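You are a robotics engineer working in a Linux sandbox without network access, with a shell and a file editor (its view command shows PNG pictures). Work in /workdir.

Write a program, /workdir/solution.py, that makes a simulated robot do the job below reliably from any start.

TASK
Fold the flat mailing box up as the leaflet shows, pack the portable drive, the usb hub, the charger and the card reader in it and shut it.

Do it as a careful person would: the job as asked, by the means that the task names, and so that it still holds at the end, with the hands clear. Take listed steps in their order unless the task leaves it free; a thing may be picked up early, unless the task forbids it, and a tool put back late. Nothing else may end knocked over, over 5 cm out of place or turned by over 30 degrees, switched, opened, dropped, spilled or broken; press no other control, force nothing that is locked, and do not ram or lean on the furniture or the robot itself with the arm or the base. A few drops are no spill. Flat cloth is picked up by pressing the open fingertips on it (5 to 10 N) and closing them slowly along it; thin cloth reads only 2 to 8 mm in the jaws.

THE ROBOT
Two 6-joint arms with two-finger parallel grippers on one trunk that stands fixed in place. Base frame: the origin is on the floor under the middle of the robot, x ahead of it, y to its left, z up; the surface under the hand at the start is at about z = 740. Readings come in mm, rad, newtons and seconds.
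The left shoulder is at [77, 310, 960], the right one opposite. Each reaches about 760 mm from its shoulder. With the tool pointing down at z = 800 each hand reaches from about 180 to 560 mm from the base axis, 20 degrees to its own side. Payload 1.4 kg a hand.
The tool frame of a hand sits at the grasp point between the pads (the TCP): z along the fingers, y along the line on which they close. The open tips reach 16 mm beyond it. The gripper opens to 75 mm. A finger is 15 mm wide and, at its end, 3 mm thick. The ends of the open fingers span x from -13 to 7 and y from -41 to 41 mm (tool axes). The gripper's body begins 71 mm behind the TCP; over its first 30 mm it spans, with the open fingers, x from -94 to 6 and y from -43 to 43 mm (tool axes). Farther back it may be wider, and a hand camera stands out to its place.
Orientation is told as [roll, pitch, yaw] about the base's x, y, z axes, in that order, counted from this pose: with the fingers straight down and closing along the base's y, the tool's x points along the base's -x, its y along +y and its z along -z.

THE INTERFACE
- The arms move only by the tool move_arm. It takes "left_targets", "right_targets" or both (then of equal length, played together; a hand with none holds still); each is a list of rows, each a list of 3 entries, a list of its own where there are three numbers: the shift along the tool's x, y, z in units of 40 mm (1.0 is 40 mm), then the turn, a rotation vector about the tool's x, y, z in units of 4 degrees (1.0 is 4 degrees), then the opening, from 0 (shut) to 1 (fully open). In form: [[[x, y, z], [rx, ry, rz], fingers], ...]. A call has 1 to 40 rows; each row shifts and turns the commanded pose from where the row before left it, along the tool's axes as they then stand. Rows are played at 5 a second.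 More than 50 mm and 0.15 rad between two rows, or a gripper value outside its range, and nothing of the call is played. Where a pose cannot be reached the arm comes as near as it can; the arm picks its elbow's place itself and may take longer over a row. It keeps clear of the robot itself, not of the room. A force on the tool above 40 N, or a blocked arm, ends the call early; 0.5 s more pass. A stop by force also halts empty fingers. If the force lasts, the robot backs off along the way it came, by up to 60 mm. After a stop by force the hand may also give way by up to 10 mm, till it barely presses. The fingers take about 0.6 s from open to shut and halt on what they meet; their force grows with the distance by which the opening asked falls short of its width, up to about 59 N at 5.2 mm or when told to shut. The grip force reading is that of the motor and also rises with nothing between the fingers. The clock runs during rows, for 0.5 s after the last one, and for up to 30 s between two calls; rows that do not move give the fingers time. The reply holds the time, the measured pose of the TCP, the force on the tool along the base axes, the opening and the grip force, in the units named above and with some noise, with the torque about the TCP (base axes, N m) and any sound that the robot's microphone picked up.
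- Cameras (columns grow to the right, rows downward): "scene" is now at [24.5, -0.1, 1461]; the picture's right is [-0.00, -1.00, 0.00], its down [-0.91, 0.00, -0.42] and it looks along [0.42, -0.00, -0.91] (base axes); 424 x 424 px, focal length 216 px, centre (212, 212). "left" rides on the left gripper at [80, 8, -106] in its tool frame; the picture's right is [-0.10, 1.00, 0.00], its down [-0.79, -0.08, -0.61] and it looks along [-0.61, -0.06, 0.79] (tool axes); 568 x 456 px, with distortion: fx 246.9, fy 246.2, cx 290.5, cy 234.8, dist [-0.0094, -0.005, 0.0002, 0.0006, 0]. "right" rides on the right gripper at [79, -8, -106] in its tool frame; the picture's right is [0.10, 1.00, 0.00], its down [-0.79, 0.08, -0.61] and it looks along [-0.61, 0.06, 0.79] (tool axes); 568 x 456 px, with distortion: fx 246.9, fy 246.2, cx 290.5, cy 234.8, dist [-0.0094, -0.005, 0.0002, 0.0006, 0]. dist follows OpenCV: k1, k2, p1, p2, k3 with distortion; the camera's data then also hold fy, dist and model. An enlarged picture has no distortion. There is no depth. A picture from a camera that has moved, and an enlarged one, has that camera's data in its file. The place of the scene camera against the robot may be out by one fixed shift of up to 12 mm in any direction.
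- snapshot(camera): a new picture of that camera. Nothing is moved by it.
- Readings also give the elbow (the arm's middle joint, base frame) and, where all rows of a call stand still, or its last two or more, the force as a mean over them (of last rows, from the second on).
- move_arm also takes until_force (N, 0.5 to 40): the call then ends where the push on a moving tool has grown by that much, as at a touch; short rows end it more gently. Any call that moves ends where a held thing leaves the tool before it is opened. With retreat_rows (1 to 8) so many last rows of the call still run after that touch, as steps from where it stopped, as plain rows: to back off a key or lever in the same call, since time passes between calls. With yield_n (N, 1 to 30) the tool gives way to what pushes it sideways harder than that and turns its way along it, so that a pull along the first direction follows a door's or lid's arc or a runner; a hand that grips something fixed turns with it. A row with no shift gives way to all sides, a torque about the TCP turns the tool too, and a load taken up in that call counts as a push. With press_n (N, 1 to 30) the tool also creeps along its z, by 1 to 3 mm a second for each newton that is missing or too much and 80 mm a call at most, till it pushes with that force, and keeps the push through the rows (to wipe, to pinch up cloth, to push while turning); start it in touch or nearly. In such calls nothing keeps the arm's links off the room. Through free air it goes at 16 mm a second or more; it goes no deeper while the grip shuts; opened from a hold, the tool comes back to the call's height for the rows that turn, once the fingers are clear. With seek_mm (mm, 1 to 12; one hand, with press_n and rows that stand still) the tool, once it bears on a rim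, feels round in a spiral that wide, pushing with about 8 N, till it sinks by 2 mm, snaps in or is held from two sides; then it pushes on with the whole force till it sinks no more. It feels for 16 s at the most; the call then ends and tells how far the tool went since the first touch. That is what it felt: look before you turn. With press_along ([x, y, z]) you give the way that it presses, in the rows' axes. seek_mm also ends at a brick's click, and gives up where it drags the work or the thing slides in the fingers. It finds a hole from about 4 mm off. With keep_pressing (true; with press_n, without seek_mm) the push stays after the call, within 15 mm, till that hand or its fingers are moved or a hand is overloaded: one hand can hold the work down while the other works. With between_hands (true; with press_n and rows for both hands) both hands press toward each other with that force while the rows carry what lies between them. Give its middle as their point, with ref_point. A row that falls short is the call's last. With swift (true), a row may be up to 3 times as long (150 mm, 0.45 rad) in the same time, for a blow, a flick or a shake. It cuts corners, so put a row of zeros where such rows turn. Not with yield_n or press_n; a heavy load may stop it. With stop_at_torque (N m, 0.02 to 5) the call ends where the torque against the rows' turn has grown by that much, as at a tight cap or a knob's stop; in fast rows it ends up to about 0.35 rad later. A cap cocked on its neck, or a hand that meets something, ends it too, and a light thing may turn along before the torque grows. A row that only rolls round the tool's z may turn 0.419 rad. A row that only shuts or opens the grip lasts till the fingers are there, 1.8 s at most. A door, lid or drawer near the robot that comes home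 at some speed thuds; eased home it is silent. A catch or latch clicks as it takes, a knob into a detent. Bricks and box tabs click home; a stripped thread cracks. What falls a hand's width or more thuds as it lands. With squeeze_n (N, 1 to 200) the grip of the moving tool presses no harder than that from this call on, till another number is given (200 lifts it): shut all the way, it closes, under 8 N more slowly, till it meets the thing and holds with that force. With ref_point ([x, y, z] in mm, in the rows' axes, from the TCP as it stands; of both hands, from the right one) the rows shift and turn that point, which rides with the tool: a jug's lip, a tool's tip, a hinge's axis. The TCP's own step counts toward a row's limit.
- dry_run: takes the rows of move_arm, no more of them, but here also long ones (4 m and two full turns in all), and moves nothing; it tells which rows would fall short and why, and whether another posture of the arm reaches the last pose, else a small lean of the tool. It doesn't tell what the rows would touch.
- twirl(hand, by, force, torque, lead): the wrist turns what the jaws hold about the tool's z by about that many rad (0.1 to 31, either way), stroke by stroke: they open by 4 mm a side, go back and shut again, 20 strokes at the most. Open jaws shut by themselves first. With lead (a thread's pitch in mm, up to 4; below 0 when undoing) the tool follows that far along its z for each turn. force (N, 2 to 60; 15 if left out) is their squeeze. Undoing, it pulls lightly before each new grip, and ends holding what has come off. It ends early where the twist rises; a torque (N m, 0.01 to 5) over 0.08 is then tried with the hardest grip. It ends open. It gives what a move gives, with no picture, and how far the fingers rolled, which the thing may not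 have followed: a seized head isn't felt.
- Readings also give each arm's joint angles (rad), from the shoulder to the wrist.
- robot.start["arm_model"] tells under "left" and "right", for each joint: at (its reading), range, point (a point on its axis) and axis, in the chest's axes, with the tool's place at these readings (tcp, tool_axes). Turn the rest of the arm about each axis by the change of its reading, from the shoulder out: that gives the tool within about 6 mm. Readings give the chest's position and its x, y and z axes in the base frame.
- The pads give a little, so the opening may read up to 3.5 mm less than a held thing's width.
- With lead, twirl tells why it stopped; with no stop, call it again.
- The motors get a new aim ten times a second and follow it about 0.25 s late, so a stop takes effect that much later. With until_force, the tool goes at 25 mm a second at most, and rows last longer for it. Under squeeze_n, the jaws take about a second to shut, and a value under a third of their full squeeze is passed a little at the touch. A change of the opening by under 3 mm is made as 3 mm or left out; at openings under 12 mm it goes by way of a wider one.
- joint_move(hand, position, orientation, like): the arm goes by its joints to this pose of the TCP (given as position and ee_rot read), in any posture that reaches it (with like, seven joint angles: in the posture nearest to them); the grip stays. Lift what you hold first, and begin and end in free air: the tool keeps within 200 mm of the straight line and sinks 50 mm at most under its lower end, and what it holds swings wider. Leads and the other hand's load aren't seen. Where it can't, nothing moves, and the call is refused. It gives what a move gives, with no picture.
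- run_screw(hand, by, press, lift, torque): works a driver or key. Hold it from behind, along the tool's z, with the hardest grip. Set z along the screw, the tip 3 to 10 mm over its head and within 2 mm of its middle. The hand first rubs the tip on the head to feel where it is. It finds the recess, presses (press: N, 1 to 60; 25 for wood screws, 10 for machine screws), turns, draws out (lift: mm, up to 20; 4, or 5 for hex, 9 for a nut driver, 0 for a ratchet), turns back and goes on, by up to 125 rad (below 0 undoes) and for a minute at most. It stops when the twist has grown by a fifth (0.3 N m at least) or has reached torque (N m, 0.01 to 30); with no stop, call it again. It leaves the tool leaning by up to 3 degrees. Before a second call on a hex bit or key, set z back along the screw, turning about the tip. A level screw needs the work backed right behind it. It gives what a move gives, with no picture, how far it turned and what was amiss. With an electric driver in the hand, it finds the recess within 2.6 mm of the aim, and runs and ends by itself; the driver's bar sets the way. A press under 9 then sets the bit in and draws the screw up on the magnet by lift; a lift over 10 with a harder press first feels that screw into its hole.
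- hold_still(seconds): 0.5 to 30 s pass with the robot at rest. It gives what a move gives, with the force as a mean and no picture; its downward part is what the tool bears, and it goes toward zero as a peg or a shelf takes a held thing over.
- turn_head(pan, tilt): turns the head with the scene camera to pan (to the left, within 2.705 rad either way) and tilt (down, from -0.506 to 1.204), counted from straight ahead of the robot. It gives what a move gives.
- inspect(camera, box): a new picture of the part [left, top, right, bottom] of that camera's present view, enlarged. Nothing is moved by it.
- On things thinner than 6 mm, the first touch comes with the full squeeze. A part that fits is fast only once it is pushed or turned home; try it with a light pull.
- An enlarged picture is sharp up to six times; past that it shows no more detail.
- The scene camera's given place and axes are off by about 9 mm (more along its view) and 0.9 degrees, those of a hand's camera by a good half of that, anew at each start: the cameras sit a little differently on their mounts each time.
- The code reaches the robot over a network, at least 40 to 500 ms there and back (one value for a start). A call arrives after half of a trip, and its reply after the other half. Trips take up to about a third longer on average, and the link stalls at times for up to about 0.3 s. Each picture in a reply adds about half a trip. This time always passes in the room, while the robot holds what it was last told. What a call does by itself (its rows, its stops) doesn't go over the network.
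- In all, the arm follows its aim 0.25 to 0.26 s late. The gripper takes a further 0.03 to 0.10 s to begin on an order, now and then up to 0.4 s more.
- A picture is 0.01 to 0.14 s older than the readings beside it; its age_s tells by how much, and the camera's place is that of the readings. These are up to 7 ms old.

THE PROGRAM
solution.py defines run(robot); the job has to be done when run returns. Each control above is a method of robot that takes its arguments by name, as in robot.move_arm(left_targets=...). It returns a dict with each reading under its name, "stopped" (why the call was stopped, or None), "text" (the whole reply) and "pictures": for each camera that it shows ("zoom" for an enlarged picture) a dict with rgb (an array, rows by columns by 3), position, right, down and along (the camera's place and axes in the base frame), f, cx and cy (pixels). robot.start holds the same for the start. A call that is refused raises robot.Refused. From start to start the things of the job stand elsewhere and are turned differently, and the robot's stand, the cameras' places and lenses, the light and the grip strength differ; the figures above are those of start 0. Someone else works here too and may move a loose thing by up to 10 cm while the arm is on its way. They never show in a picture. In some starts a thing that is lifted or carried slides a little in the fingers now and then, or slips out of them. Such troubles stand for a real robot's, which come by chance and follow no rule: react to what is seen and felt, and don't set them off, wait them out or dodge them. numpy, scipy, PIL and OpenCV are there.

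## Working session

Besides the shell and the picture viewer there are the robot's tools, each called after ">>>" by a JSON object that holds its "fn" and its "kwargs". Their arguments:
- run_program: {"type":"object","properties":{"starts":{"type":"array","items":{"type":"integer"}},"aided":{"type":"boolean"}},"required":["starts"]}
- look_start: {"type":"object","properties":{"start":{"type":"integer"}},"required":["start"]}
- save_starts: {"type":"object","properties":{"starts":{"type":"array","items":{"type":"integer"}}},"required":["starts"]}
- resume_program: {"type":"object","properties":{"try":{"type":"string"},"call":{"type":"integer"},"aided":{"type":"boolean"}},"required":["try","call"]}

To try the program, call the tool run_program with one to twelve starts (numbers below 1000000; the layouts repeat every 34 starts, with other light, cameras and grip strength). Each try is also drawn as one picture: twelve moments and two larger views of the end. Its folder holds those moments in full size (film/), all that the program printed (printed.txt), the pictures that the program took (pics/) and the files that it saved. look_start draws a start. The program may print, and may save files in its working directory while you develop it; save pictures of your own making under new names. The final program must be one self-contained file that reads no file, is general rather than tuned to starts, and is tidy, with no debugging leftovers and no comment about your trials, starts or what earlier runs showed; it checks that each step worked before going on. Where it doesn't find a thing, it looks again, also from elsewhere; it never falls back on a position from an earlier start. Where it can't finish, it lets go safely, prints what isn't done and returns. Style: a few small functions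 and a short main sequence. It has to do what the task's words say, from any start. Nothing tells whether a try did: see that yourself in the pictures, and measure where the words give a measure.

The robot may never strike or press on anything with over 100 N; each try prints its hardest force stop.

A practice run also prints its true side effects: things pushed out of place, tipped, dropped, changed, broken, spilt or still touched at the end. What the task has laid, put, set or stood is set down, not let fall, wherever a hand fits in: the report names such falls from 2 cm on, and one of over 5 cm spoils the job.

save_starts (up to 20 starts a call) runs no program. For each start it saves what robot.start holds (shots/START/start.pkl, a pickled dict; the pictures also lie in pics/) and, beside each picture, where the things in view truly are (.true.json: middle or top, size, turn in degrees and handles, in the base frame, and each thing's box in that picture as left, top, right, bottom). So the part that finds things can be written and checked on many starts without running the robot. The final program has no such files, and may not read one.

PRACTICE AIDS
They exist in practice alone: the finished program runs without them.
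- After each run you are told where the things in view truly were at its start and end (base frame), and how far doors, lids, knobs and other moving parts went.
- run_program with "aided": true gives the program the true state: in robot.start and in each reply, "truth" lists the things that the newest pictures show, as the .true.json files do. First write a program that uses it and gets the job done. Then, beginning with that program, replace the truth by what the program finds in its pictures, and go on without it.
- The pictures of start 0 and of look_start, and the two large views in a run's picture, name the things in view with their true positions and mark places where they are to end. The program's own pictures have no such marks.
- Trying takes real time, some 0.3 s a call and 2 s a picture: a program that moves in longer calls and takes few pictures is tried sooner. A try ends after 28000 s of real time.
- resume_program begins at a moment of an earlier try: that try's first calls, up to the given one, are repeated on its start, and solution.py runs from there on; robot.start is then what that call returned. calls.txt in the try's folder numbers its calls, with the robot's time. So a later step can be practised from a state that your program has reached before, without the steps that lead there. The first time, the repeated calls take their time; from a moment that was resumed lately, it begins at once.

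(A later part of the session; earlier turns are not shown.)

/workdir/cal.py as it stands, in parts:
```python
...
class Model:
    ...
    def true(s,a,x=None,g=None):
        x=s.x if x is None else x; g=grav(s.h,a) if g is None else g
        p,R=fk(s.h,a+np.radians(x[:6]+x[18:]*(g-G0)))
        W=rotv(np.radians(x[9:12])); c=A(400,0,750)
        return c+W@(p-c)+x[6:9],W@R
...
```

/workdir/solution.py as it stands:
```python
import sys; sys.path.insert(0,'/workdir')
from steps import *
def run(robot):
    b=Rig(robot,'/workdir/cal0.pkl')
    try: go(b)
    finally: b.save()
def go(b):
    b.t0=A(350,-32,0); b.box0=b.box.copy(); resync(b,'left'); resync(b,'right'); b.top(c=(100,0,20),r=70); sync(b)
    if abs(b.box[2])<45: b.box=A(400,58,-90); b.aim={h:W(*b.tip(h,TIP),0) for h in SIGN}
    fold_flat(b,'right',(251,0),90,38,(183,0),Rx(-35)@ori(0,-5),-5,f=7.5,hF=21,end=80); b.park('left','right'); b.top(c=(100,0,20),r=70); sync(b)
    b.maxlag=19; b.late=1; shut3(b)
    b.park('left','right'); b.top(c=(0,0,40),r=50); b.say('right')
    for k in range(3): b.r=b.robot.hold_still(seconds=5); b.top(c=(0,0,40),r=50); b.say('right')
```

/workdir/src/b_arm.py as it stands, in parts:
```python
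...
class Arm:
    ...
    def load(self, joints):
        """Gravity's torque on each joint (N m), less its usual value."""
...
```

```bash
cd /workdir; for r in 017 018 019 020 021 022 023 024; do echo "== $r"; cat runs/${r}_start0/solution.py | tail -n +3 | cut -c1-260; done; cat coll.py; cat lay.py
```

```text
== 017
def run(robot):
    b=Rig(robot,'/workdir/cal0.pkl')
    try: go(b)
    finally: b.save()
def go(b):
    b.robot.turn_head(pan=0,tilt=1.0)
    b.jmove(left=W((0,60,70),ori(0,0,-15),0),right=W((0,-158,70),ori(0,0,0),0))
    b.top(); b.move('left',A(0,60,69)); sync(b)
    hold(b,'left'); lift_side(b,'right'); set_side(b,'right'); b.top()
    unhold(b,'left',A(0,150,70)); hold(b,'right'); sync(b)
    lift_side(b,'left'); set_side(b,'left'); b.top()
    fold_ear(b,'left',-1); fold_ear(b,'left',1); b.top()
    unhold(b,'right',A(0,-150,70)); hold(b,'left',F=12); sync(b)
    fold_ear(b,'right',-1); fold_ear(b,'right',1); b.top(); b.snap('right')
== 018
def run(robot):
    b=Rig(robot,'/workdir/cal0.pkl')
    try: go(b)
    finally: b.save()
def go(b):
    b.robot.turn_head(pan=0,tilt=1.0)
    b.jmove(left=W((0,60,70),ori(0,0,-15),0),right=W((0,-158,70),ori(0,0,0),0))
    b.top(); b.move('left',A(0,60,69)); sync(b)
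    hold(b,'left'); lift_side(b,'right'); set_side(b,'right'); b.top()
    unhold(b,'left',A(0,150,70)); hold(b,'right'); sync(b)
    lift_side(b,'left'); set_side(b,'left'); b.top()
    fold_ear(b,'left',-1); fold_ear(b,'left',1); b.top()
    unhold(b,'right',A(0,-150,70)); hold(b,'left',F=12); sync(b)
    fold_ear(b,'right',-1); fold_ear(b,'right',1); b.top(); b.snap('right')
== 019
def run(robot):
    b=Rig(robot,'/workdir/cal0.pkl')
    try: go(b)
    finally: b.save()
def go(b):
    b.robot.turn_head(pan=0,tilt=1.0)
    h='right'
    for yaw,pitch,lean in ((90,0,0),(90,0,10),(90,0,20),(0,0,0),(0,-20,0),(45,0,0),(45,-20,0)):
        for z in (0,50):
            R=Ry(-lean)@ori(yaw,pitch); res=None
            for x in range(330,120,-10):
                p=A(x,-60,740+z)-R@TIP
                t=b.robot.dry_run(right_targets=b.rows(h,[(A(380,-80,850),R,0),(p,R,0)]))['text']
                if 'body' in t or 'short by' in t: res=(x,t[:150]); break
            print(yaw,pitch,lean,z,res or t[:100])
    b.jmove(left=W((0,60,70),ori(0,0,-15),0),right=W((0,-158,70),ori(0,0,0),0))
    b.top(); b.move('left',A(0,60,69)); sync(b)
    hold(b,'left'); set_side(b,'right',lift_side(b,'right')); b.top()
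    unhold(b,'left',A(0,150,70)); hold(b,'right'); sync(b)
    set_side(b,'left',lift_side(b,'left')); b.top()
    fold_ear(b,'left',-1); fold_ear(b,'left',1); b.top()
    unhold(b,'right',A(0,-150,70)); hold(b,'left',F=12); sync(b)
    fold_ear(b,'right',-1); fold_ear(b,'right',1); b.top(); b.snap('right')
== 020
def run(robot):
    b=Rig(robot,'/workdir/cal0.pkl')
    try: go(b)
    finally: b.save()
def go(b):
    b.robot.turn_head(pan=0,tilt=1.0)
    b.jmove(left=W((0,160,70),ori(0,0,-15),0),right=W((0,-158,70),ori(0,0,0),0))
    b.top(); b.move('left',A(0,160,69)); sync(b)
    drag(b,'right',58); b.move('right',A(0,-158,70))
    hold(b,'left'); set_side(b,'right',lift_side(b,'right')); b.top()
    unhold(b,'left',A(0,150,70)); hold(b,'right'); sync(b)
    set_side(b,'left',lift_side(b,'left')); b.top()
    fold_ear(b,'left',-1); fold_ear(b,'left',1); b.top()
    unhold(b,'right',A(0,-150,70)); hold(b,'left',F=15); sync(b)
    fold_ear(b,'right',-1); fold_ear(b,'right',1); b.top(); b.snap('right')
== 021
def run(robot):
    b=Rig(robot,'/workdir/cal0.pkl')
    try: go(b)
    finally: b.save()
def go(b):
    b.robot.turn_head(pan=0,tilt=1.0)
    b.jmove(left=W((0,160,70),ori(0,0,-15),0),right=W((0,-158,70),ori(0,0,0),0))
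    b.top(); b.move('left',A(0,160,69)); sync(b)
    hold(b,'left'); set_side(b,'right',lift_side(b,'right'))
    unhold(b,'left',A(0,150,70)); hold(b,'right',v=60); sync(b)
    set_side(b,'left',lift_side(b,'left')); b.top(); print('EARS')
    fold_ear(b,'left',-1); fold_ear(b,'left',1); b.top()
    b.move('left',W((0,130,70),ori(0,-10,-15),0),turn=8)
    unhold(b,'right',A(0,-150,70)); hold(b,'left',v=60,F=15); sync(b)
    fold_ear(b,'right',1); fold_ear(b,'right',-1); b.top()
    b.move('right',W((-100,-130,80),ori(),0),turn=8)
    unhold(b,'left'); hold(b,'left',u=-35,v=30); sync(b); print('FRONT')
    lift_end(b,'right',-1,78,97); b.top()
    raise_end(b,'right',-1,72,97); b.top()
== 022
def run(robot):
    b=Rig(robot,'/workdir/cal0.pkl')
    try: go(b)
    finally: b.save()
def go(b):
    resync(b,'left',60); resync(b,'right'); b.top(); 
    b.move('right',W((-100,-130,80),ori(),0),turn=8); sync(b); b.say('right')
    hold(b,'left',u=-35,v=35); b.say('left'); print('FRONT')
    lift_end(b,'right',-1,60,97,F=14,top=45); b.top()
    raise_end(b,'right',-1,42,101); b.top()
== 023
def run(robot):
    b=Rig(robot,'/workdir/cal0.pkl')
    try: go(b)
    finally: b.save()
def go(b):
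    resync(b,'left',60); resync(b,'right'); b.top(); 
    b.move('right',W((-100,-130,80),ori(),0),turn=8); sync(b); b.say('right')
    hold(b,'left',u=-35,v=35); b.say('left'); print('FRONT')
    lift_end(b,'right',-1,62,97,F=15,top=80,pitch=7,ft=3.5); b.top()
== 024
def run(robot):
    b=Rig(robot,'/workdir/cal0.pkl')
    try: go(b)
    finally: b.save()
def go(b):
    b.robot.turn_head(pan=0,tilt=1.0)
    b.jmove(left=W((0,160,70),ori(0,0,-15),0),right=W((0,-158,70),ori(0,0,0),0))
    b.top(); b.move('left',A(0,160,69)); sync(b)
    hold(b,'left'); set_side(b,'right',lift_side(b,'right'))
    unhold(b,'left',A(0,150,70)); hold(b,'right',v=60); sync(b)
    set_side(b,'left',lift_side(b,'left')); b.top(); print('EARS')
    grip_side(b,'left'); unhold(b,'right',A(0,-110,75)); sync(b)
    ears(b,'right'); b.top()
    grip_side(b,'right'); ungrip(b,'left'); sync(b)
    ears(b,'left'); b.top()
from cal import *
def chain(a,b,r,n): return [(*(A(*a)+(A(*b)-A(*a))*k),r) for k in np.linspace(0,1,n)]
HAND=np.array(chain((-44,0,-166),(-44,0,-105),36,4)+chain((-20,-25,-86),(-20,25,-86),24,3)+chain((-72,-25,-86),(-72,25,-86),24,3)+chain((0,0,-150),(70,0,-115),13,5)+[(82,0,-108,26)]+chain((0,0,10),(-30,0,-55),10,4))
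def balls(h,a):
    p,R,pts,ax=fk(h,a,True)
    return np.r_[np.c_[p+HAND[:,:3]@R.T,HAND[:,3]],chain(pts[2],pts[3],42,8),chain(pts[3],pts[4],48,3)]
def gap(al,ar,who=False):
    L,R=balls('left',al),balls('right',ar); D=np.linalg.norm(L[:,None,:3]-R[:,:3],axis=2)-L[:,None,3]-R[:,3]
    return (D.min(),np.unravel_index(D.argmin(),D.shape)) if who else D.min()
if __name__=='__main__':
    import sys
    for run in sys.argv[1:]:
        log,ml=pickle.load(open(f'runs/{run}_start0/log.pkl','rb')); cur={}; out=[]
        for h in SIGN:
            if log: cur[h]=ik(h,*readpose(log[0]['read'],h))[0]
        for h,ac,am,F,T in ml:
            cur[h]=am
            if len(cur)==2: g,w=gap(cur['left'],cur['right'],True); out.append(f'{g:.0f}({w[0]},{w[1]})')
        print(run,' '.join(out))
from cal import *
import json,sys
ims=[]
for s in range(int(sys.argv[1]),int(sys.argv[2])):
    st=pickle.load(open(f'shots/{s}/start.pkl','rb')); pic=st['pictures']['scene']
    x,y=np.meshgrid(np.arange(880,60,-2.5),np.arange(480,-520,-2.5),indexing='ij')
    q=proj(pic,*campose(pic),np.stack([x,y,0*x+TABLE],-1)).astype(np.float32)
    im=cv2.remap(pic['rgb'],q[...,0],q[...,1],cv2.INTER_CUBIC)
    px=lambda p:(int((480-p[1])/2.5),int((880-p[0])/2.5))
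    T={t['name']:t for t in json.load(open(f'shots/{s}/pics/000_scene.true.json'))['things']}
    t=T.get('flat mailing box')
    if t:
        poly=np.r_[HALF,A(*HALF)[::-1]*[1,-1]]@Rz(t['yaw']+90)[:2,:2].T+t['centre'][:2]
        cv2.polylines(im,[np.int32([px(p) for p in poly])],True,(255,255,0),1)
    for n in ('portable drive','usb hub','charger','card reader'):
        if n in T:
            t=T[n]; c=A([1,1],[1,-1],[-1,-1],[-1,1])*t['size'][:2]/2@Rz(t['yaw'])[:2,:2].T+t['centre'][:2]
            cv2.polylines(im,[np.int32([px(p) for p in c])],True,(255,255,255),1)
    cv2.drawMarker(im,px((350,0)),(0,255,0),0,10)
    for sg in (1,-1): cv2.circle(im,px((60,sg*300)),int(520/2.5),(0,255,255),1)
    cv2.putText(im,str(s),(5,20),0,0.7,(255,255,0),2); ims.append(im)
while len(ims)%4: ims.append(0*ims[0])
cv2.imwrite('tmp/a.png',np.vstack([np.hstack(ims[i:i+4]) for i in range(0,len(ims),4)])[...,::-1])
```

```bash
cd /workdir; for r in 032 033 034 035 036 037 038 039 040 041 042 043 044 045 ; do echo "== $r"; cat runs/${r}_start0/solution.py | tail -n +6 | cut -c1-300; done; for r in 050 051 052 056 064; do echo "== $r"; cat runs/${r}_start0/solution.py | tail -n +6 | cut -c1-300; done
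```

```text
== 032
    finally: b.save()
def go(b):
    b.t0=A(350,-32,0); b.box0=b.box.copy()
    resync(b,'right'); resync(b,'left',50); b.top(); b.move('right',A(-120,-120,110)); sync(b)
    hold(b,'left',u=42,v=12,F=24,pitch=0,lean=22); sync(b); print('ROLL')
    curl(b,'right'); tuck_in(b,'right'); b.top()
== 033
    finally: b.save()
def go(b):
    b.t0=A(350,-32,0); b.box0=b.box.copy()
    resync(b,'right'); resync(b,'left',50); b.top(); b.move('right',A(-120,-120,110)); sync(b)
    hold(b,'left',u=42,v=12,F=24,pitch=0,lean=22); sync(b); print('ROLL')
    curl(b,'right'); tuck_in(b,'right'); squeeze(b,'right'); b.top()
== 034
    finally: b.save()
def go(b):
    b.load('033_start0'); squeeze(b,'right'); b.top()
== 035
    finally: b.save()
def go(b):
    b.load('034_start0'); h='right'
    for f in (30,18,10,6,3):
        for k in range(2):
            b.move(h,dict(g=0),squeeze_n=f); b.say(h,f"{f} o{b.r[h+'_opening']} f{b.r[h+'_finger_force']}")
    b.move(h,dict(g=0.4),dict(g=0.4),dict(g=0.4),squeeze_n=200); b.say(h,'open'); b.move(h,b.aim[h].p+70*UP); b.say(h,'rel')
    b.top()
== 036
    finally: b.save()
def go(b):
    b.load('034_start0'); h='right'; o='left'
    b.move(h,dict(g=0,F=(0,0,-5)),squeeze_n=14); b.say(h,f"o{b.r[h+'_opening']} f{b.r[h+'_finger_force']}")
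    unhold(b,o); b.say(o,'up')
    b.move(o,W((-67,60,70),Rx(-20)@ori(0,0),0),A(-67,60,52)); b.say(o,'over')
    for f in (4,8,12,16,20,25):
        b.move(o,dict(p=A(-67,60,48),F=(0,0,-f))); b.say(o,f)
    b.top()
    b.move(o,dict(F=Z3),A(-67,80,80),A(0,130,110),dF=5)
    b.move(h,dict(g=0.4,F=Z3),dict(g=0.4),dict(g=0.4),squeeze_n=200); b.say(h,'open'); b.move(h,b.aim[h].p+70*UP); b.say(h,'rel')
    b.top()
== 037
    finally: b.save()
def go(b):
    b.load('034_start0'); h='right'; o='left'
    say=lambda t:b.say(h,f"{t} o{b.r[h+'_opening']} f{b.r[h+'_finger_force']}")
    b.move(h,dict(g=0,F=(0,0,-5)),squeeze_n=20); say('')
    for f in (12,18,24,28):
        b.move(h,dict(F=(0,0,-f))); say(f)
    b.move(h,dict(F=(0,0,-28)),squeeze_n=12); say(f)
    b.move(h,dict(F=Z3),dF=5); say(0)
    b.move(h,dict(g=0.25),dict(g=0.25),dict(g=0.25),squeeze_n=200); say('open')
    b.move(h,dict(g=0.8),dict(g=0.8),dict(g=0.8)); say('open'); b.move(h,b.aim[h].p+70*UP); b.say(h,'rel')
    b.top()
== 038
    finally: b.save()
def go(b):
    b.load('037_start0'); h='right'; o='left'
    unhold(b,o,A(42,150,100)); sync(b)
    b.move(h,W((-68,-40,70),ori(0,8),0)); b.move(h,A(-68,-40,52))
    for f in (4,8,12,18,25):
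        b.move(h,dict(p=A(-68,-40,48),F=(0,0,-f))); b.say(h,f)
    b.move(h,dict(F=Z3),A(-68,-40,70),dF=5); b.say(h,'rel'); b.park('left','right'); b.say(h,'park')
    b.top(c=(60,0,20),r=70)
== 039
    finally: b.save()
def go(b):
    b.t0=A(350,-32,0); b.box0=b.box.copy(); resync(b,'left'); resync(b,'right'); b.top(c=(100,0,20),r=70); sync(b)
    b.jmove(left=W((-20,10,90),Rx(-22)@ori(0,-12),0))
    hold(b,'left',u=-20,v=0,F=24,pitch=-12,lean=22); b.top(c=(100,0,20),r=70)
    lift_back(b,'right'); b.top(c=(100,0,20),r=70); sync(b); flatten(b,'right',v=60); b.top(c=(100,0,20),r=70)
== 040
    finally: b.save()
def go(b):
    b.t0=A(350,-32,0); b.box0=b.box.copy(); resync(b,'left'); resync(b,'right'); b.top(c=(100,0,20),r=70); sync(b)
    b.jmove(left=W((-20,10,90),Rx(-22)@ori(0,-12),0))
    hold(b,'left',u=-20,v=0,F=24,pitch=-12,lean=22); b.top(c=(100,0,20),r=70)
    lift_back(b,'right'); b.top(c=(100,0,20),r=70); sync(b); flatten(b,'right',v=60); b.top(c=(100,0,20),r=70)
== 041
    finally: b.save()
def go(b):
    b.t0=A(350,-32,0); b.box0=b.box.copy(); resync(b,'left'); resync(b,'right'); b.top(c=(100,0,20),r=70); sync(b)
    b.jmove(left=W((48,25,90),Ry(-20)@ori(-90),0))
    b.move('left',A(48,25,12)); b.move('left',A(48,25,3),dict(F=(0,0,-24)),step=10,dF=4); b.top(c=(100,0,20),r=70)
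    lift_back(b,'right'); b.top(c=(100,0,20),r=70); sync(b); flatten(b,'right',v=60); b.top(c=(100,0,20),r=70)
== 042
    finally: b.save()
def go(b):
    b.t0=A(350,-32,0); b.box0=b.box.copy(); resync(b,'left'); resync(b,'right'); b.top(c=(100,0,20),r=70); sync(b)
    b.jmove(left=W((-30,101,90),ori(0,-8),0.5))
    raise_back(b); b.park('left','right'); b.top(c=(100,0,20),r=70); b.say('right')
== 043
    finally: b.save()
def go(b):
    if 'truth' in b.r: b.load('042_start0')
    b.top(c=(100,0,20),r=70); sync(b)
    pack(b,'portable drive',(295,263),-107); pack(b,'usb hub',(529,177),-27); b.park('left')
    pack(b,'charger',(278,-281),28); pack(b,'card reader',(498,-258),-143); b.park('right'); b.top(c=(100,0,20),r=70)
    flatten(b); b.park('left','right'); b.top(c=(100,0,20),r=70); b.say('right')
== 044
    finally: b.save()
def go(b):
    b.t0=A(350,-32,0); b.box0=b.box.copy(); resync(b,'left'); resync(b,'right')
    b.top(c=(100,0,20),r=70); sync(b)
    pack(b,'portable drive',(295,263),-107); pack(b,'usb hub',(529,177),-27); b.park('left')
    pack(b,'charger',(278,-281),28); pack(b,'card reader',(498,-258),-143); b.park('right'); b.top(c=(100,0,20),r=70)
    flatten(b); b.park('left','right'); b.top(c=(100,0,20),r=70); b.say('right')
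== 045
    finally: b.save()
def go(b):
    b.t0=A(350,-32,0); b.box0=b.box.copy(); resync(b,'left'); resync(b,'right')
    b.top(c=(100,0,20),r=70); sync(b)
    pack(b,'portable drive'); b.park('left'); pack(b,'usb hub'); b.park('left')
    pack(b,'charger'); b.park('right'); pack(b,'card reader'); b.park('right'); b.top(c=(100,0,20),r=70)
    flatten(b); b.park('left','right'); b.top(c=(100,0,20),r=70); b.say('right')
== 050
    finally: b.save()
def go(b):
    b.t0=A(350,-32,0); b.box0=b.box.copy(); resync(b,'left'); resync(b,'right'); b.top(c=(100,0,20),r=70); sync(b)
    flatten(b); sync(b); fold_flat(b,'right',(190,-97),0,34,(180,45),-28,-16); sync(b)
    fold_flat(b,'left',(190,97),0,34,(180,-45),-28,-16)
    b.park('left','right'); b.top(c=(100,0,20),r=70); b.say('right')
== 051
    finally: b.save()
def go(b):
    b.t0=A(350,-32,0); b.box0=b.box.copy(); resync(b,'left'); resync(b,'right'); b.top(c=(100,0,20),r=70); sync(b)
    fold_flat(b,'left',(190,97),0,36,(180,-45),-28,-16); b.park('left'); sync(b)
    turn_box(b,(400,60,-90)); b.park('right'); b.top(c=(100,0,20),r=75); sync(b); print(b.box)
    fold_flat(b,'right',(251,0),90,38,(140,0),0,-5,wait=8,f=7)
    b.park('left','right'); b.top(c=(100,0,20),r=75); b.say('right')
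== 052
    finally: b.save()
def go(b):
    b.t0=A(350,-32,0); b.box0=b.box.copy(); resync(b,'left'); resync(b,'right'); b.top(c=(100,0,20),r=70); sync(b)
    fold_flat(b,'left',(190,97),0,37,(180,-45),Rx(20)@ori(0,-28),-16,t0=45,f=4.5); b.park('left'); sync(b)
    turn_box(b,(400,60,-90)); b.park('right'); b.top(c=(100,0,20),r=75); sync(b); print(b.box)
    fold_flat(b,'right',(251,0),90,38,(183,0),Rx(-35)@ori(0,-5),-5,wait=8,f=7.5,hF=21)
    b.park('left','right'); b.top(c=(100,0,20),r=75); b.say('right')
== 056
    finally: b.save()
def go(b):
    b.t0=A(350,-32,0); b.box0=b.box.copy(); resync(b,'left'); resync(b,'right'); b.park('left','right'); b.top(c=(100,0,20),r=70); sync(b)
    flatten(b); b.park('left','right'); b.top(c=(100,0,20),r=70); sync(b)
    fold_flat(b,'right',(190,-97),0,37,(180,45),Rx(-20)@ori(0,-28),-16,end=88); b.park('left','right'); b.top(c=(100,0,20),r=70); sync(b)
    fold_flat(b,'left',(190,97),0,37,(180,-45),Rx(20)@ori(0,-28),-16,end=88); b.park('left','right'); b.top(c=(100,0,20),r=70); sync(b)
    close_wings(b)
    b.park('left','right'); b.top(c=(0,0,40),r=50); b.say('right')
    b.r=b.robot.hold_still(seconds=10); b.top(c=(0,0,40),r=50); b.say('right')
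== 064
    finally: b.save()
def go(b):
    b.t0=A(350,-32,0); b.box0=b.box.copy(); resync(b,'left'); resync(b,'right'); b.top(c=(100,0,20),r=70); sync(b)
    if abs(b.box[2])<45: b.box=A(400,58,-90); b.aim={h:W(*b.tip(h,TIP),0) for h in SIGN}
    fold_flat(b,'right',(251,0),90,38,(183,0),Rx(-35)@ori(0,-5),-5,f=7.5,hF=21,end=80); b.park('left','right'); b.top(c=(100,0,20),r=70); sync(b)
    b.maxlag=19; b.late=1; shut3(b)
    b.park('left','right'); b.top(c=(0,0,40),r=50); b.say('right')
    for k in range(3): b.r=b.robot.hold_still(seconds=5); b.top(c=(0,0,40),r=50); b.say('right')
```

```bash
cd /workdir; python3 lay.py 0 12; cp tmp/a.png tmp/lay_a.png; cat t9.py | head -60
```

```text
from cal import *
import json
def poly_dist(poly,pts):
    return min(-cv2.pointPolygonTest(np.float32(poly),(float(p[0]),float(p[1])),True) for p in pts)
full=np.r_[HALF,A(*HALF)[::-1]*[1,-1]]
def foot(up):
    f=full.copy()
    for sg in up:
        m=(f[:,0]<123)&(f[:,1]*sg>106); f[m,1]=106*sg
    return f
for s in range(20):
    T={}
    for c in ('left','right','scene'):
        T.update({t['name']:t for t in json.load(open(f'shots/{s}/pics/000_{c}.true.json'))['things']})
    t=T['flat mailing box']; b0=A(t['centre'][0],t['centre'][1],t['yaw']+90)
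    W=lambda f,b:f@Rz(b[2])[:2,:2].T+b[:2]
    I={}
    for n in ('portable drive','usb hub','charger','card reader'):
        if n in T:
            t=T[n]; g=np.array([(a,c) for a in np.linspace(-1,1,5) for c in np.linspace(-1,1,7) if max(abs(a),abs(c))==1])
            I[n.split()[-1][:3]]=(g*t['size'][:2]/2@Rz(t['yaw'])[:2,:2].T+t['centre'][:2],t)
    d={h:np.linalg.norm(W(A([0,sg*147]),b0)[0]-BASE[h][:2]) for h,sg in SIGN.items()}; first=min(d,key=d.get)
    xmin=W(full,b0)[:,0].min(); out=[]
    for y0 in (0,-30,-60,-90):
        b1=A(370,y0,0); bad=[]
        for n,(P,t) in I.items():
            c=min(poly_dist(W(foot([SIGN[first]]),b0+(b1-b0)*k),P) for k in np.linspace(0.1,1,10)); e=poly_dist(W(full,b1),P)
            if c<3 or e<22: bad.append(n)
        out.append(','.join(bad) or '-')
    print(s,b0,first[0],int(d[first]),int(d[OTHER[first]]),'xmin',int(xmin),'clear0',[int(poly_dist(W(full,b0),P)) for P,t in I.values()],out,{n:int(min(np.linalg.norm(A(*t['centre'][:2])-BASE[h][:2]) for h in SIGN)) for n,(P,t) in I.items()})
```

View /workdir/tmp/lay_a.png

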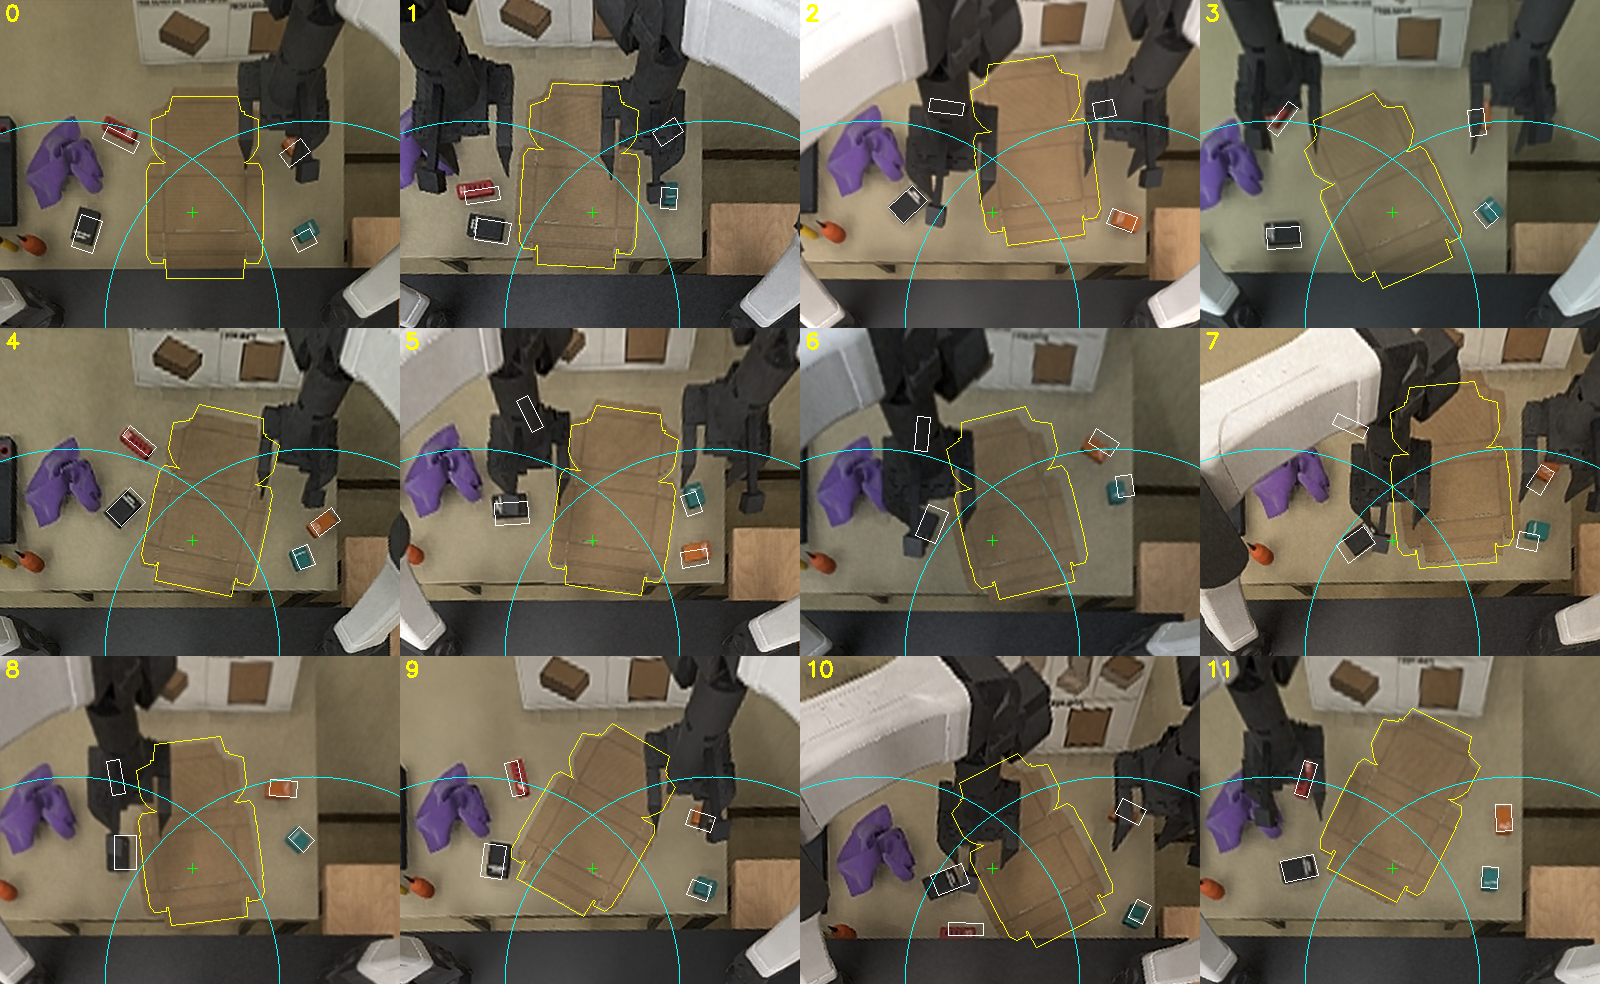

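```bash
cd /workdir; python3 t9.py; python3 - <<'E'
import json
T=json.load(open('shots/0/pics/000_scene.true.json'))
for t in T['things']:
    if 'wall' in t['name'] or 'ear' in t['name'].split() or 'wing' in t['name']: continue
    print(t)
E
```

```text
0 [350. -32.   0.] r 314 343 xmin 185 clear0 [110, 28, 69, 56] ['hub', '-', '-', 'cha,rea'] {'dri': 237, 'hub': 484, 'cha': 218, 'rea': 440}
1 [379.  31.  -3.] l 348 361 xmin 209 clear0 [21, 51, 56, 38] ['rea', 'cha,rea', 'cha,rea', 'cha,rea'] {'dri': 246, 'hub': 332, 'cha': 340, 'rea': 502}
2 [ 443. -112.    8.] r 405 449 xmin 266 clear0 [132, 19, 23, 27] ['dri,hub', 'hub', 'hub', '-'] {'dri': 321, 'hub': 582, 'cha': 546, 'rea': 270}
3 [348.   3.  24.] l 280 386 xmin 158 clear0 [75, 48, 43, 114] ['-', '-', 'cha,rea', 'cha,rea'] {'dri': 226, 'hub': 523, 'cha': 289, 'rea': 521}
4 [389. -38. -12.] r 320 408 xmin 207 clear0 [15, 28, 76, 104] ['dri,hub', 'dri,hub', 'hub', 'cha'] {'dri': 395, 'hub': 562, 'cha': 247, 'rea': 336}
5 [388. -51.  -8.] r 324 404 xmin 211 clear0 [60, 70, 14, 30] ['dri', '-', 'cha,rea', 'cha,rea'] {'dri': 369, 'hub': 622, 'cha': 383, 'rea': 247}
6 [384. -73.  14.] l 369 369 xmin 200 clear0 [22, 47, 106, 78] ['dri', 'dri', '-', 'rea'] {'dri': 362, 'hub': 569, 'cha': 426, 'rea': 533}
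7 [ 451. -150.    5.] r 403 484 xmin 278 clear0 [54, 57, 11, 42] ['dri,hub', 'dri,hub', 'dri,hub', 'dri'] {'dri': 348, 'hub': 607, 'cha': 288, 'rea': 446}
8 [381. -24.   7.] l 351 363 xmin 205 clear0 [10, 35, 74, 49] ['dri', '-', 'rea', 'cha,rea'] {'dri': 354, 'hub': 527, 'cha': 362, 'rea': 494}
9 [419.  22. -30.] r 345 458 xmin 228 clear0 [14, 37, 138, 58] ['-', '-', '-', 'cha,rea'] {'dri': 311, 'hub': 524, 'cha': 235, 'rea': 408}
10 [ 342. -123.   27.] r 351 362 xmin 151 clear0 [23, 41, 58, 84] ['dri,hub', 'dri,hub', 'dri,hub', 'dri,hub'] {'dri': 325, 'hub': 272, 'cha': 193, 'rea': 432}
11 [454.   2. -26.] r 370 487 xmin 263 clear0 [22, 73, 102, 75] ['-', '-', 'cha', 'cha'] {'dri': 297, 'hub': 519, 'cha': 272, 'rea': 416}
12 [356. -35.  25.] l 308 381 xmin 165 clear0 [75, 33, 13, 95] ['hub', 'hub,rea', 'cha,rea', 'cha,rea'] {'dri': 278, 'hub': 257, 'cha': 246, 'rea': 555}
13 [476. -56. -23.] r 374 522 xmin 286 clear0 [5, 58, 57, 27] ['dri,hub', 'dri', 'dri', 'dri'] {'dri': 351, 'hub': 593, 'cha': 411, 'rea': 545}
14 [426. -61. -14.] r 344 457 xmin 242 clear0 [49, 41, 38, 22] ['dri,hub', 'hub', '-', 'cha'] {'dri': 304, 'hub': 643, 'cha': 373, 'rea': 656}
15 [317.  21. -13.] r 285 320 xmin 134 clear0 [24, 45, 90, 35] ['-', 'rea', 'rea', 'cha,rea'] {'dri': 248, 'hub': 398, 'cha': 312, 'rea': 406}
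16 [451. -26.  26.] l 379 477 xmin 260 clear0 [4, 61, 45, 32] ['dri,hub', 'hub', 'cha', 'cha,rea'] {'dri': 392, 'hub': 282, 'cha': 259, 'rea': 387}
17 [449.  10.   4.] l 404 431 xmin 277 clear0 [57, 29, 4, 23] ['cha,rea', 'cha,rea', 'cha,rea', 'cha,rea'] {'dri': 378, 'hub': 596, 'cha': 349, 'rea': 510}
18 [451.  35.  20.] l 363 483 xmin 263 clear0 [111, 23, 65, 37] ['rea', 'cha,rea', 'cha,rea', 'cha,rea'] {'dri': 292, 'hub': 507, 'cha': 288, 'rea': 473}
19 [327. -24.   0.] r 296 320 xmin 162 clear0 [72, 57, 28, 23] ['-', 'rea', 'cha,rea', 'cha,rea'] {'dri': 268, 'hub': 508, 'cha': 231, 'rea': 398}
{'name': 'flat mailing box', 'centre': [350.0, -32.0, 741.0], 'size': [203.0, 143.0, 3.0], 'yaw': -90.0, 'tilt': 0, 'foot_top_z': [740.0, 743.0], 'box': [192, 191, 249, 226]}
{'name': 'portable drive', 'centre': [295.0, 263.0, 748.0], 'size': [54.0, 84.0, 17.0], 'yaw': -107.0, 'tilt': 0, 'foot_top_z': [740.0, 757.0], 'box': [126, 209, 150, 235]}
{'name': 'flat mailing box inside', 'top': [352.0, -32.0, 743.0], 'size': [176.0, 106.0], 'yaw': -90.0}
{'name': 'usb hub', 'centre': [529.0, 177.0, 749.0], 'size': [32.0, 86.0, 18.0], 'yaw': -27.0, 'tilt': 0, 'foot_top_z': [740.0, 758.0], 'box': [156, 160, 178, 175]}
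{'name': 'charger', 'centre': [278.0, -281.0, 750.0], 'size': [40.0, 52.0, 20.0], 'yaw': 28.0, 'tilt': 0, 'foot_top_z': [740.0, 760.0], 'box': [282, 217, 301, 233]}
{'name': 'card reader', 'centre': [498.0, -258.0, 748.0], 'size': [40.0, 66.0, 16.0], 'yaw': -143.0, 'tilt': 0, 'foot_top_z': [740.0, 756.0], 'box': [267, 171, 276, 181]}
{'name': 'key brush', 'centre': [245.0, 445.0, 781.0], 'size': [24.0, 24.0, 83.0], 'yaw': -90.0, 'tilt': 0, 'foot_top_z': [740.0, 823.0], 'box': [68, 225, 88, 239]}
{'name': 'lens pen', 'centre': [245.0, 505.0, 773.0], 'size': [16.0, 16.0, 66.0], 'yaw': -90.0, 'tilt': 0, 'foot_top_z': [740.0, 806.0], 'box': [53, 228, 70, 239]}
{'name': 'flat mailing box right side', 'centre': [350.0, -156.0, 741.0], 'moves': 'turns', 'axis': [-1.0, 0.0, 0.0], 'pivot': [350.0, -133.0, 741.0], 'now': 0.0, 'shut_open': [90.0, 0.0], 'box': [247, 192, 262, 226]}
{'name': 'air bulb', 'centre': [245.0, 385.0, 784.0], 'size': [42.0, 42.0, 88.0], 'yaw': -90.0, 'tilt': 0, 'foot_top_z': [740.0, 828.0], 'box': [88, 227, 108, 242]}
```

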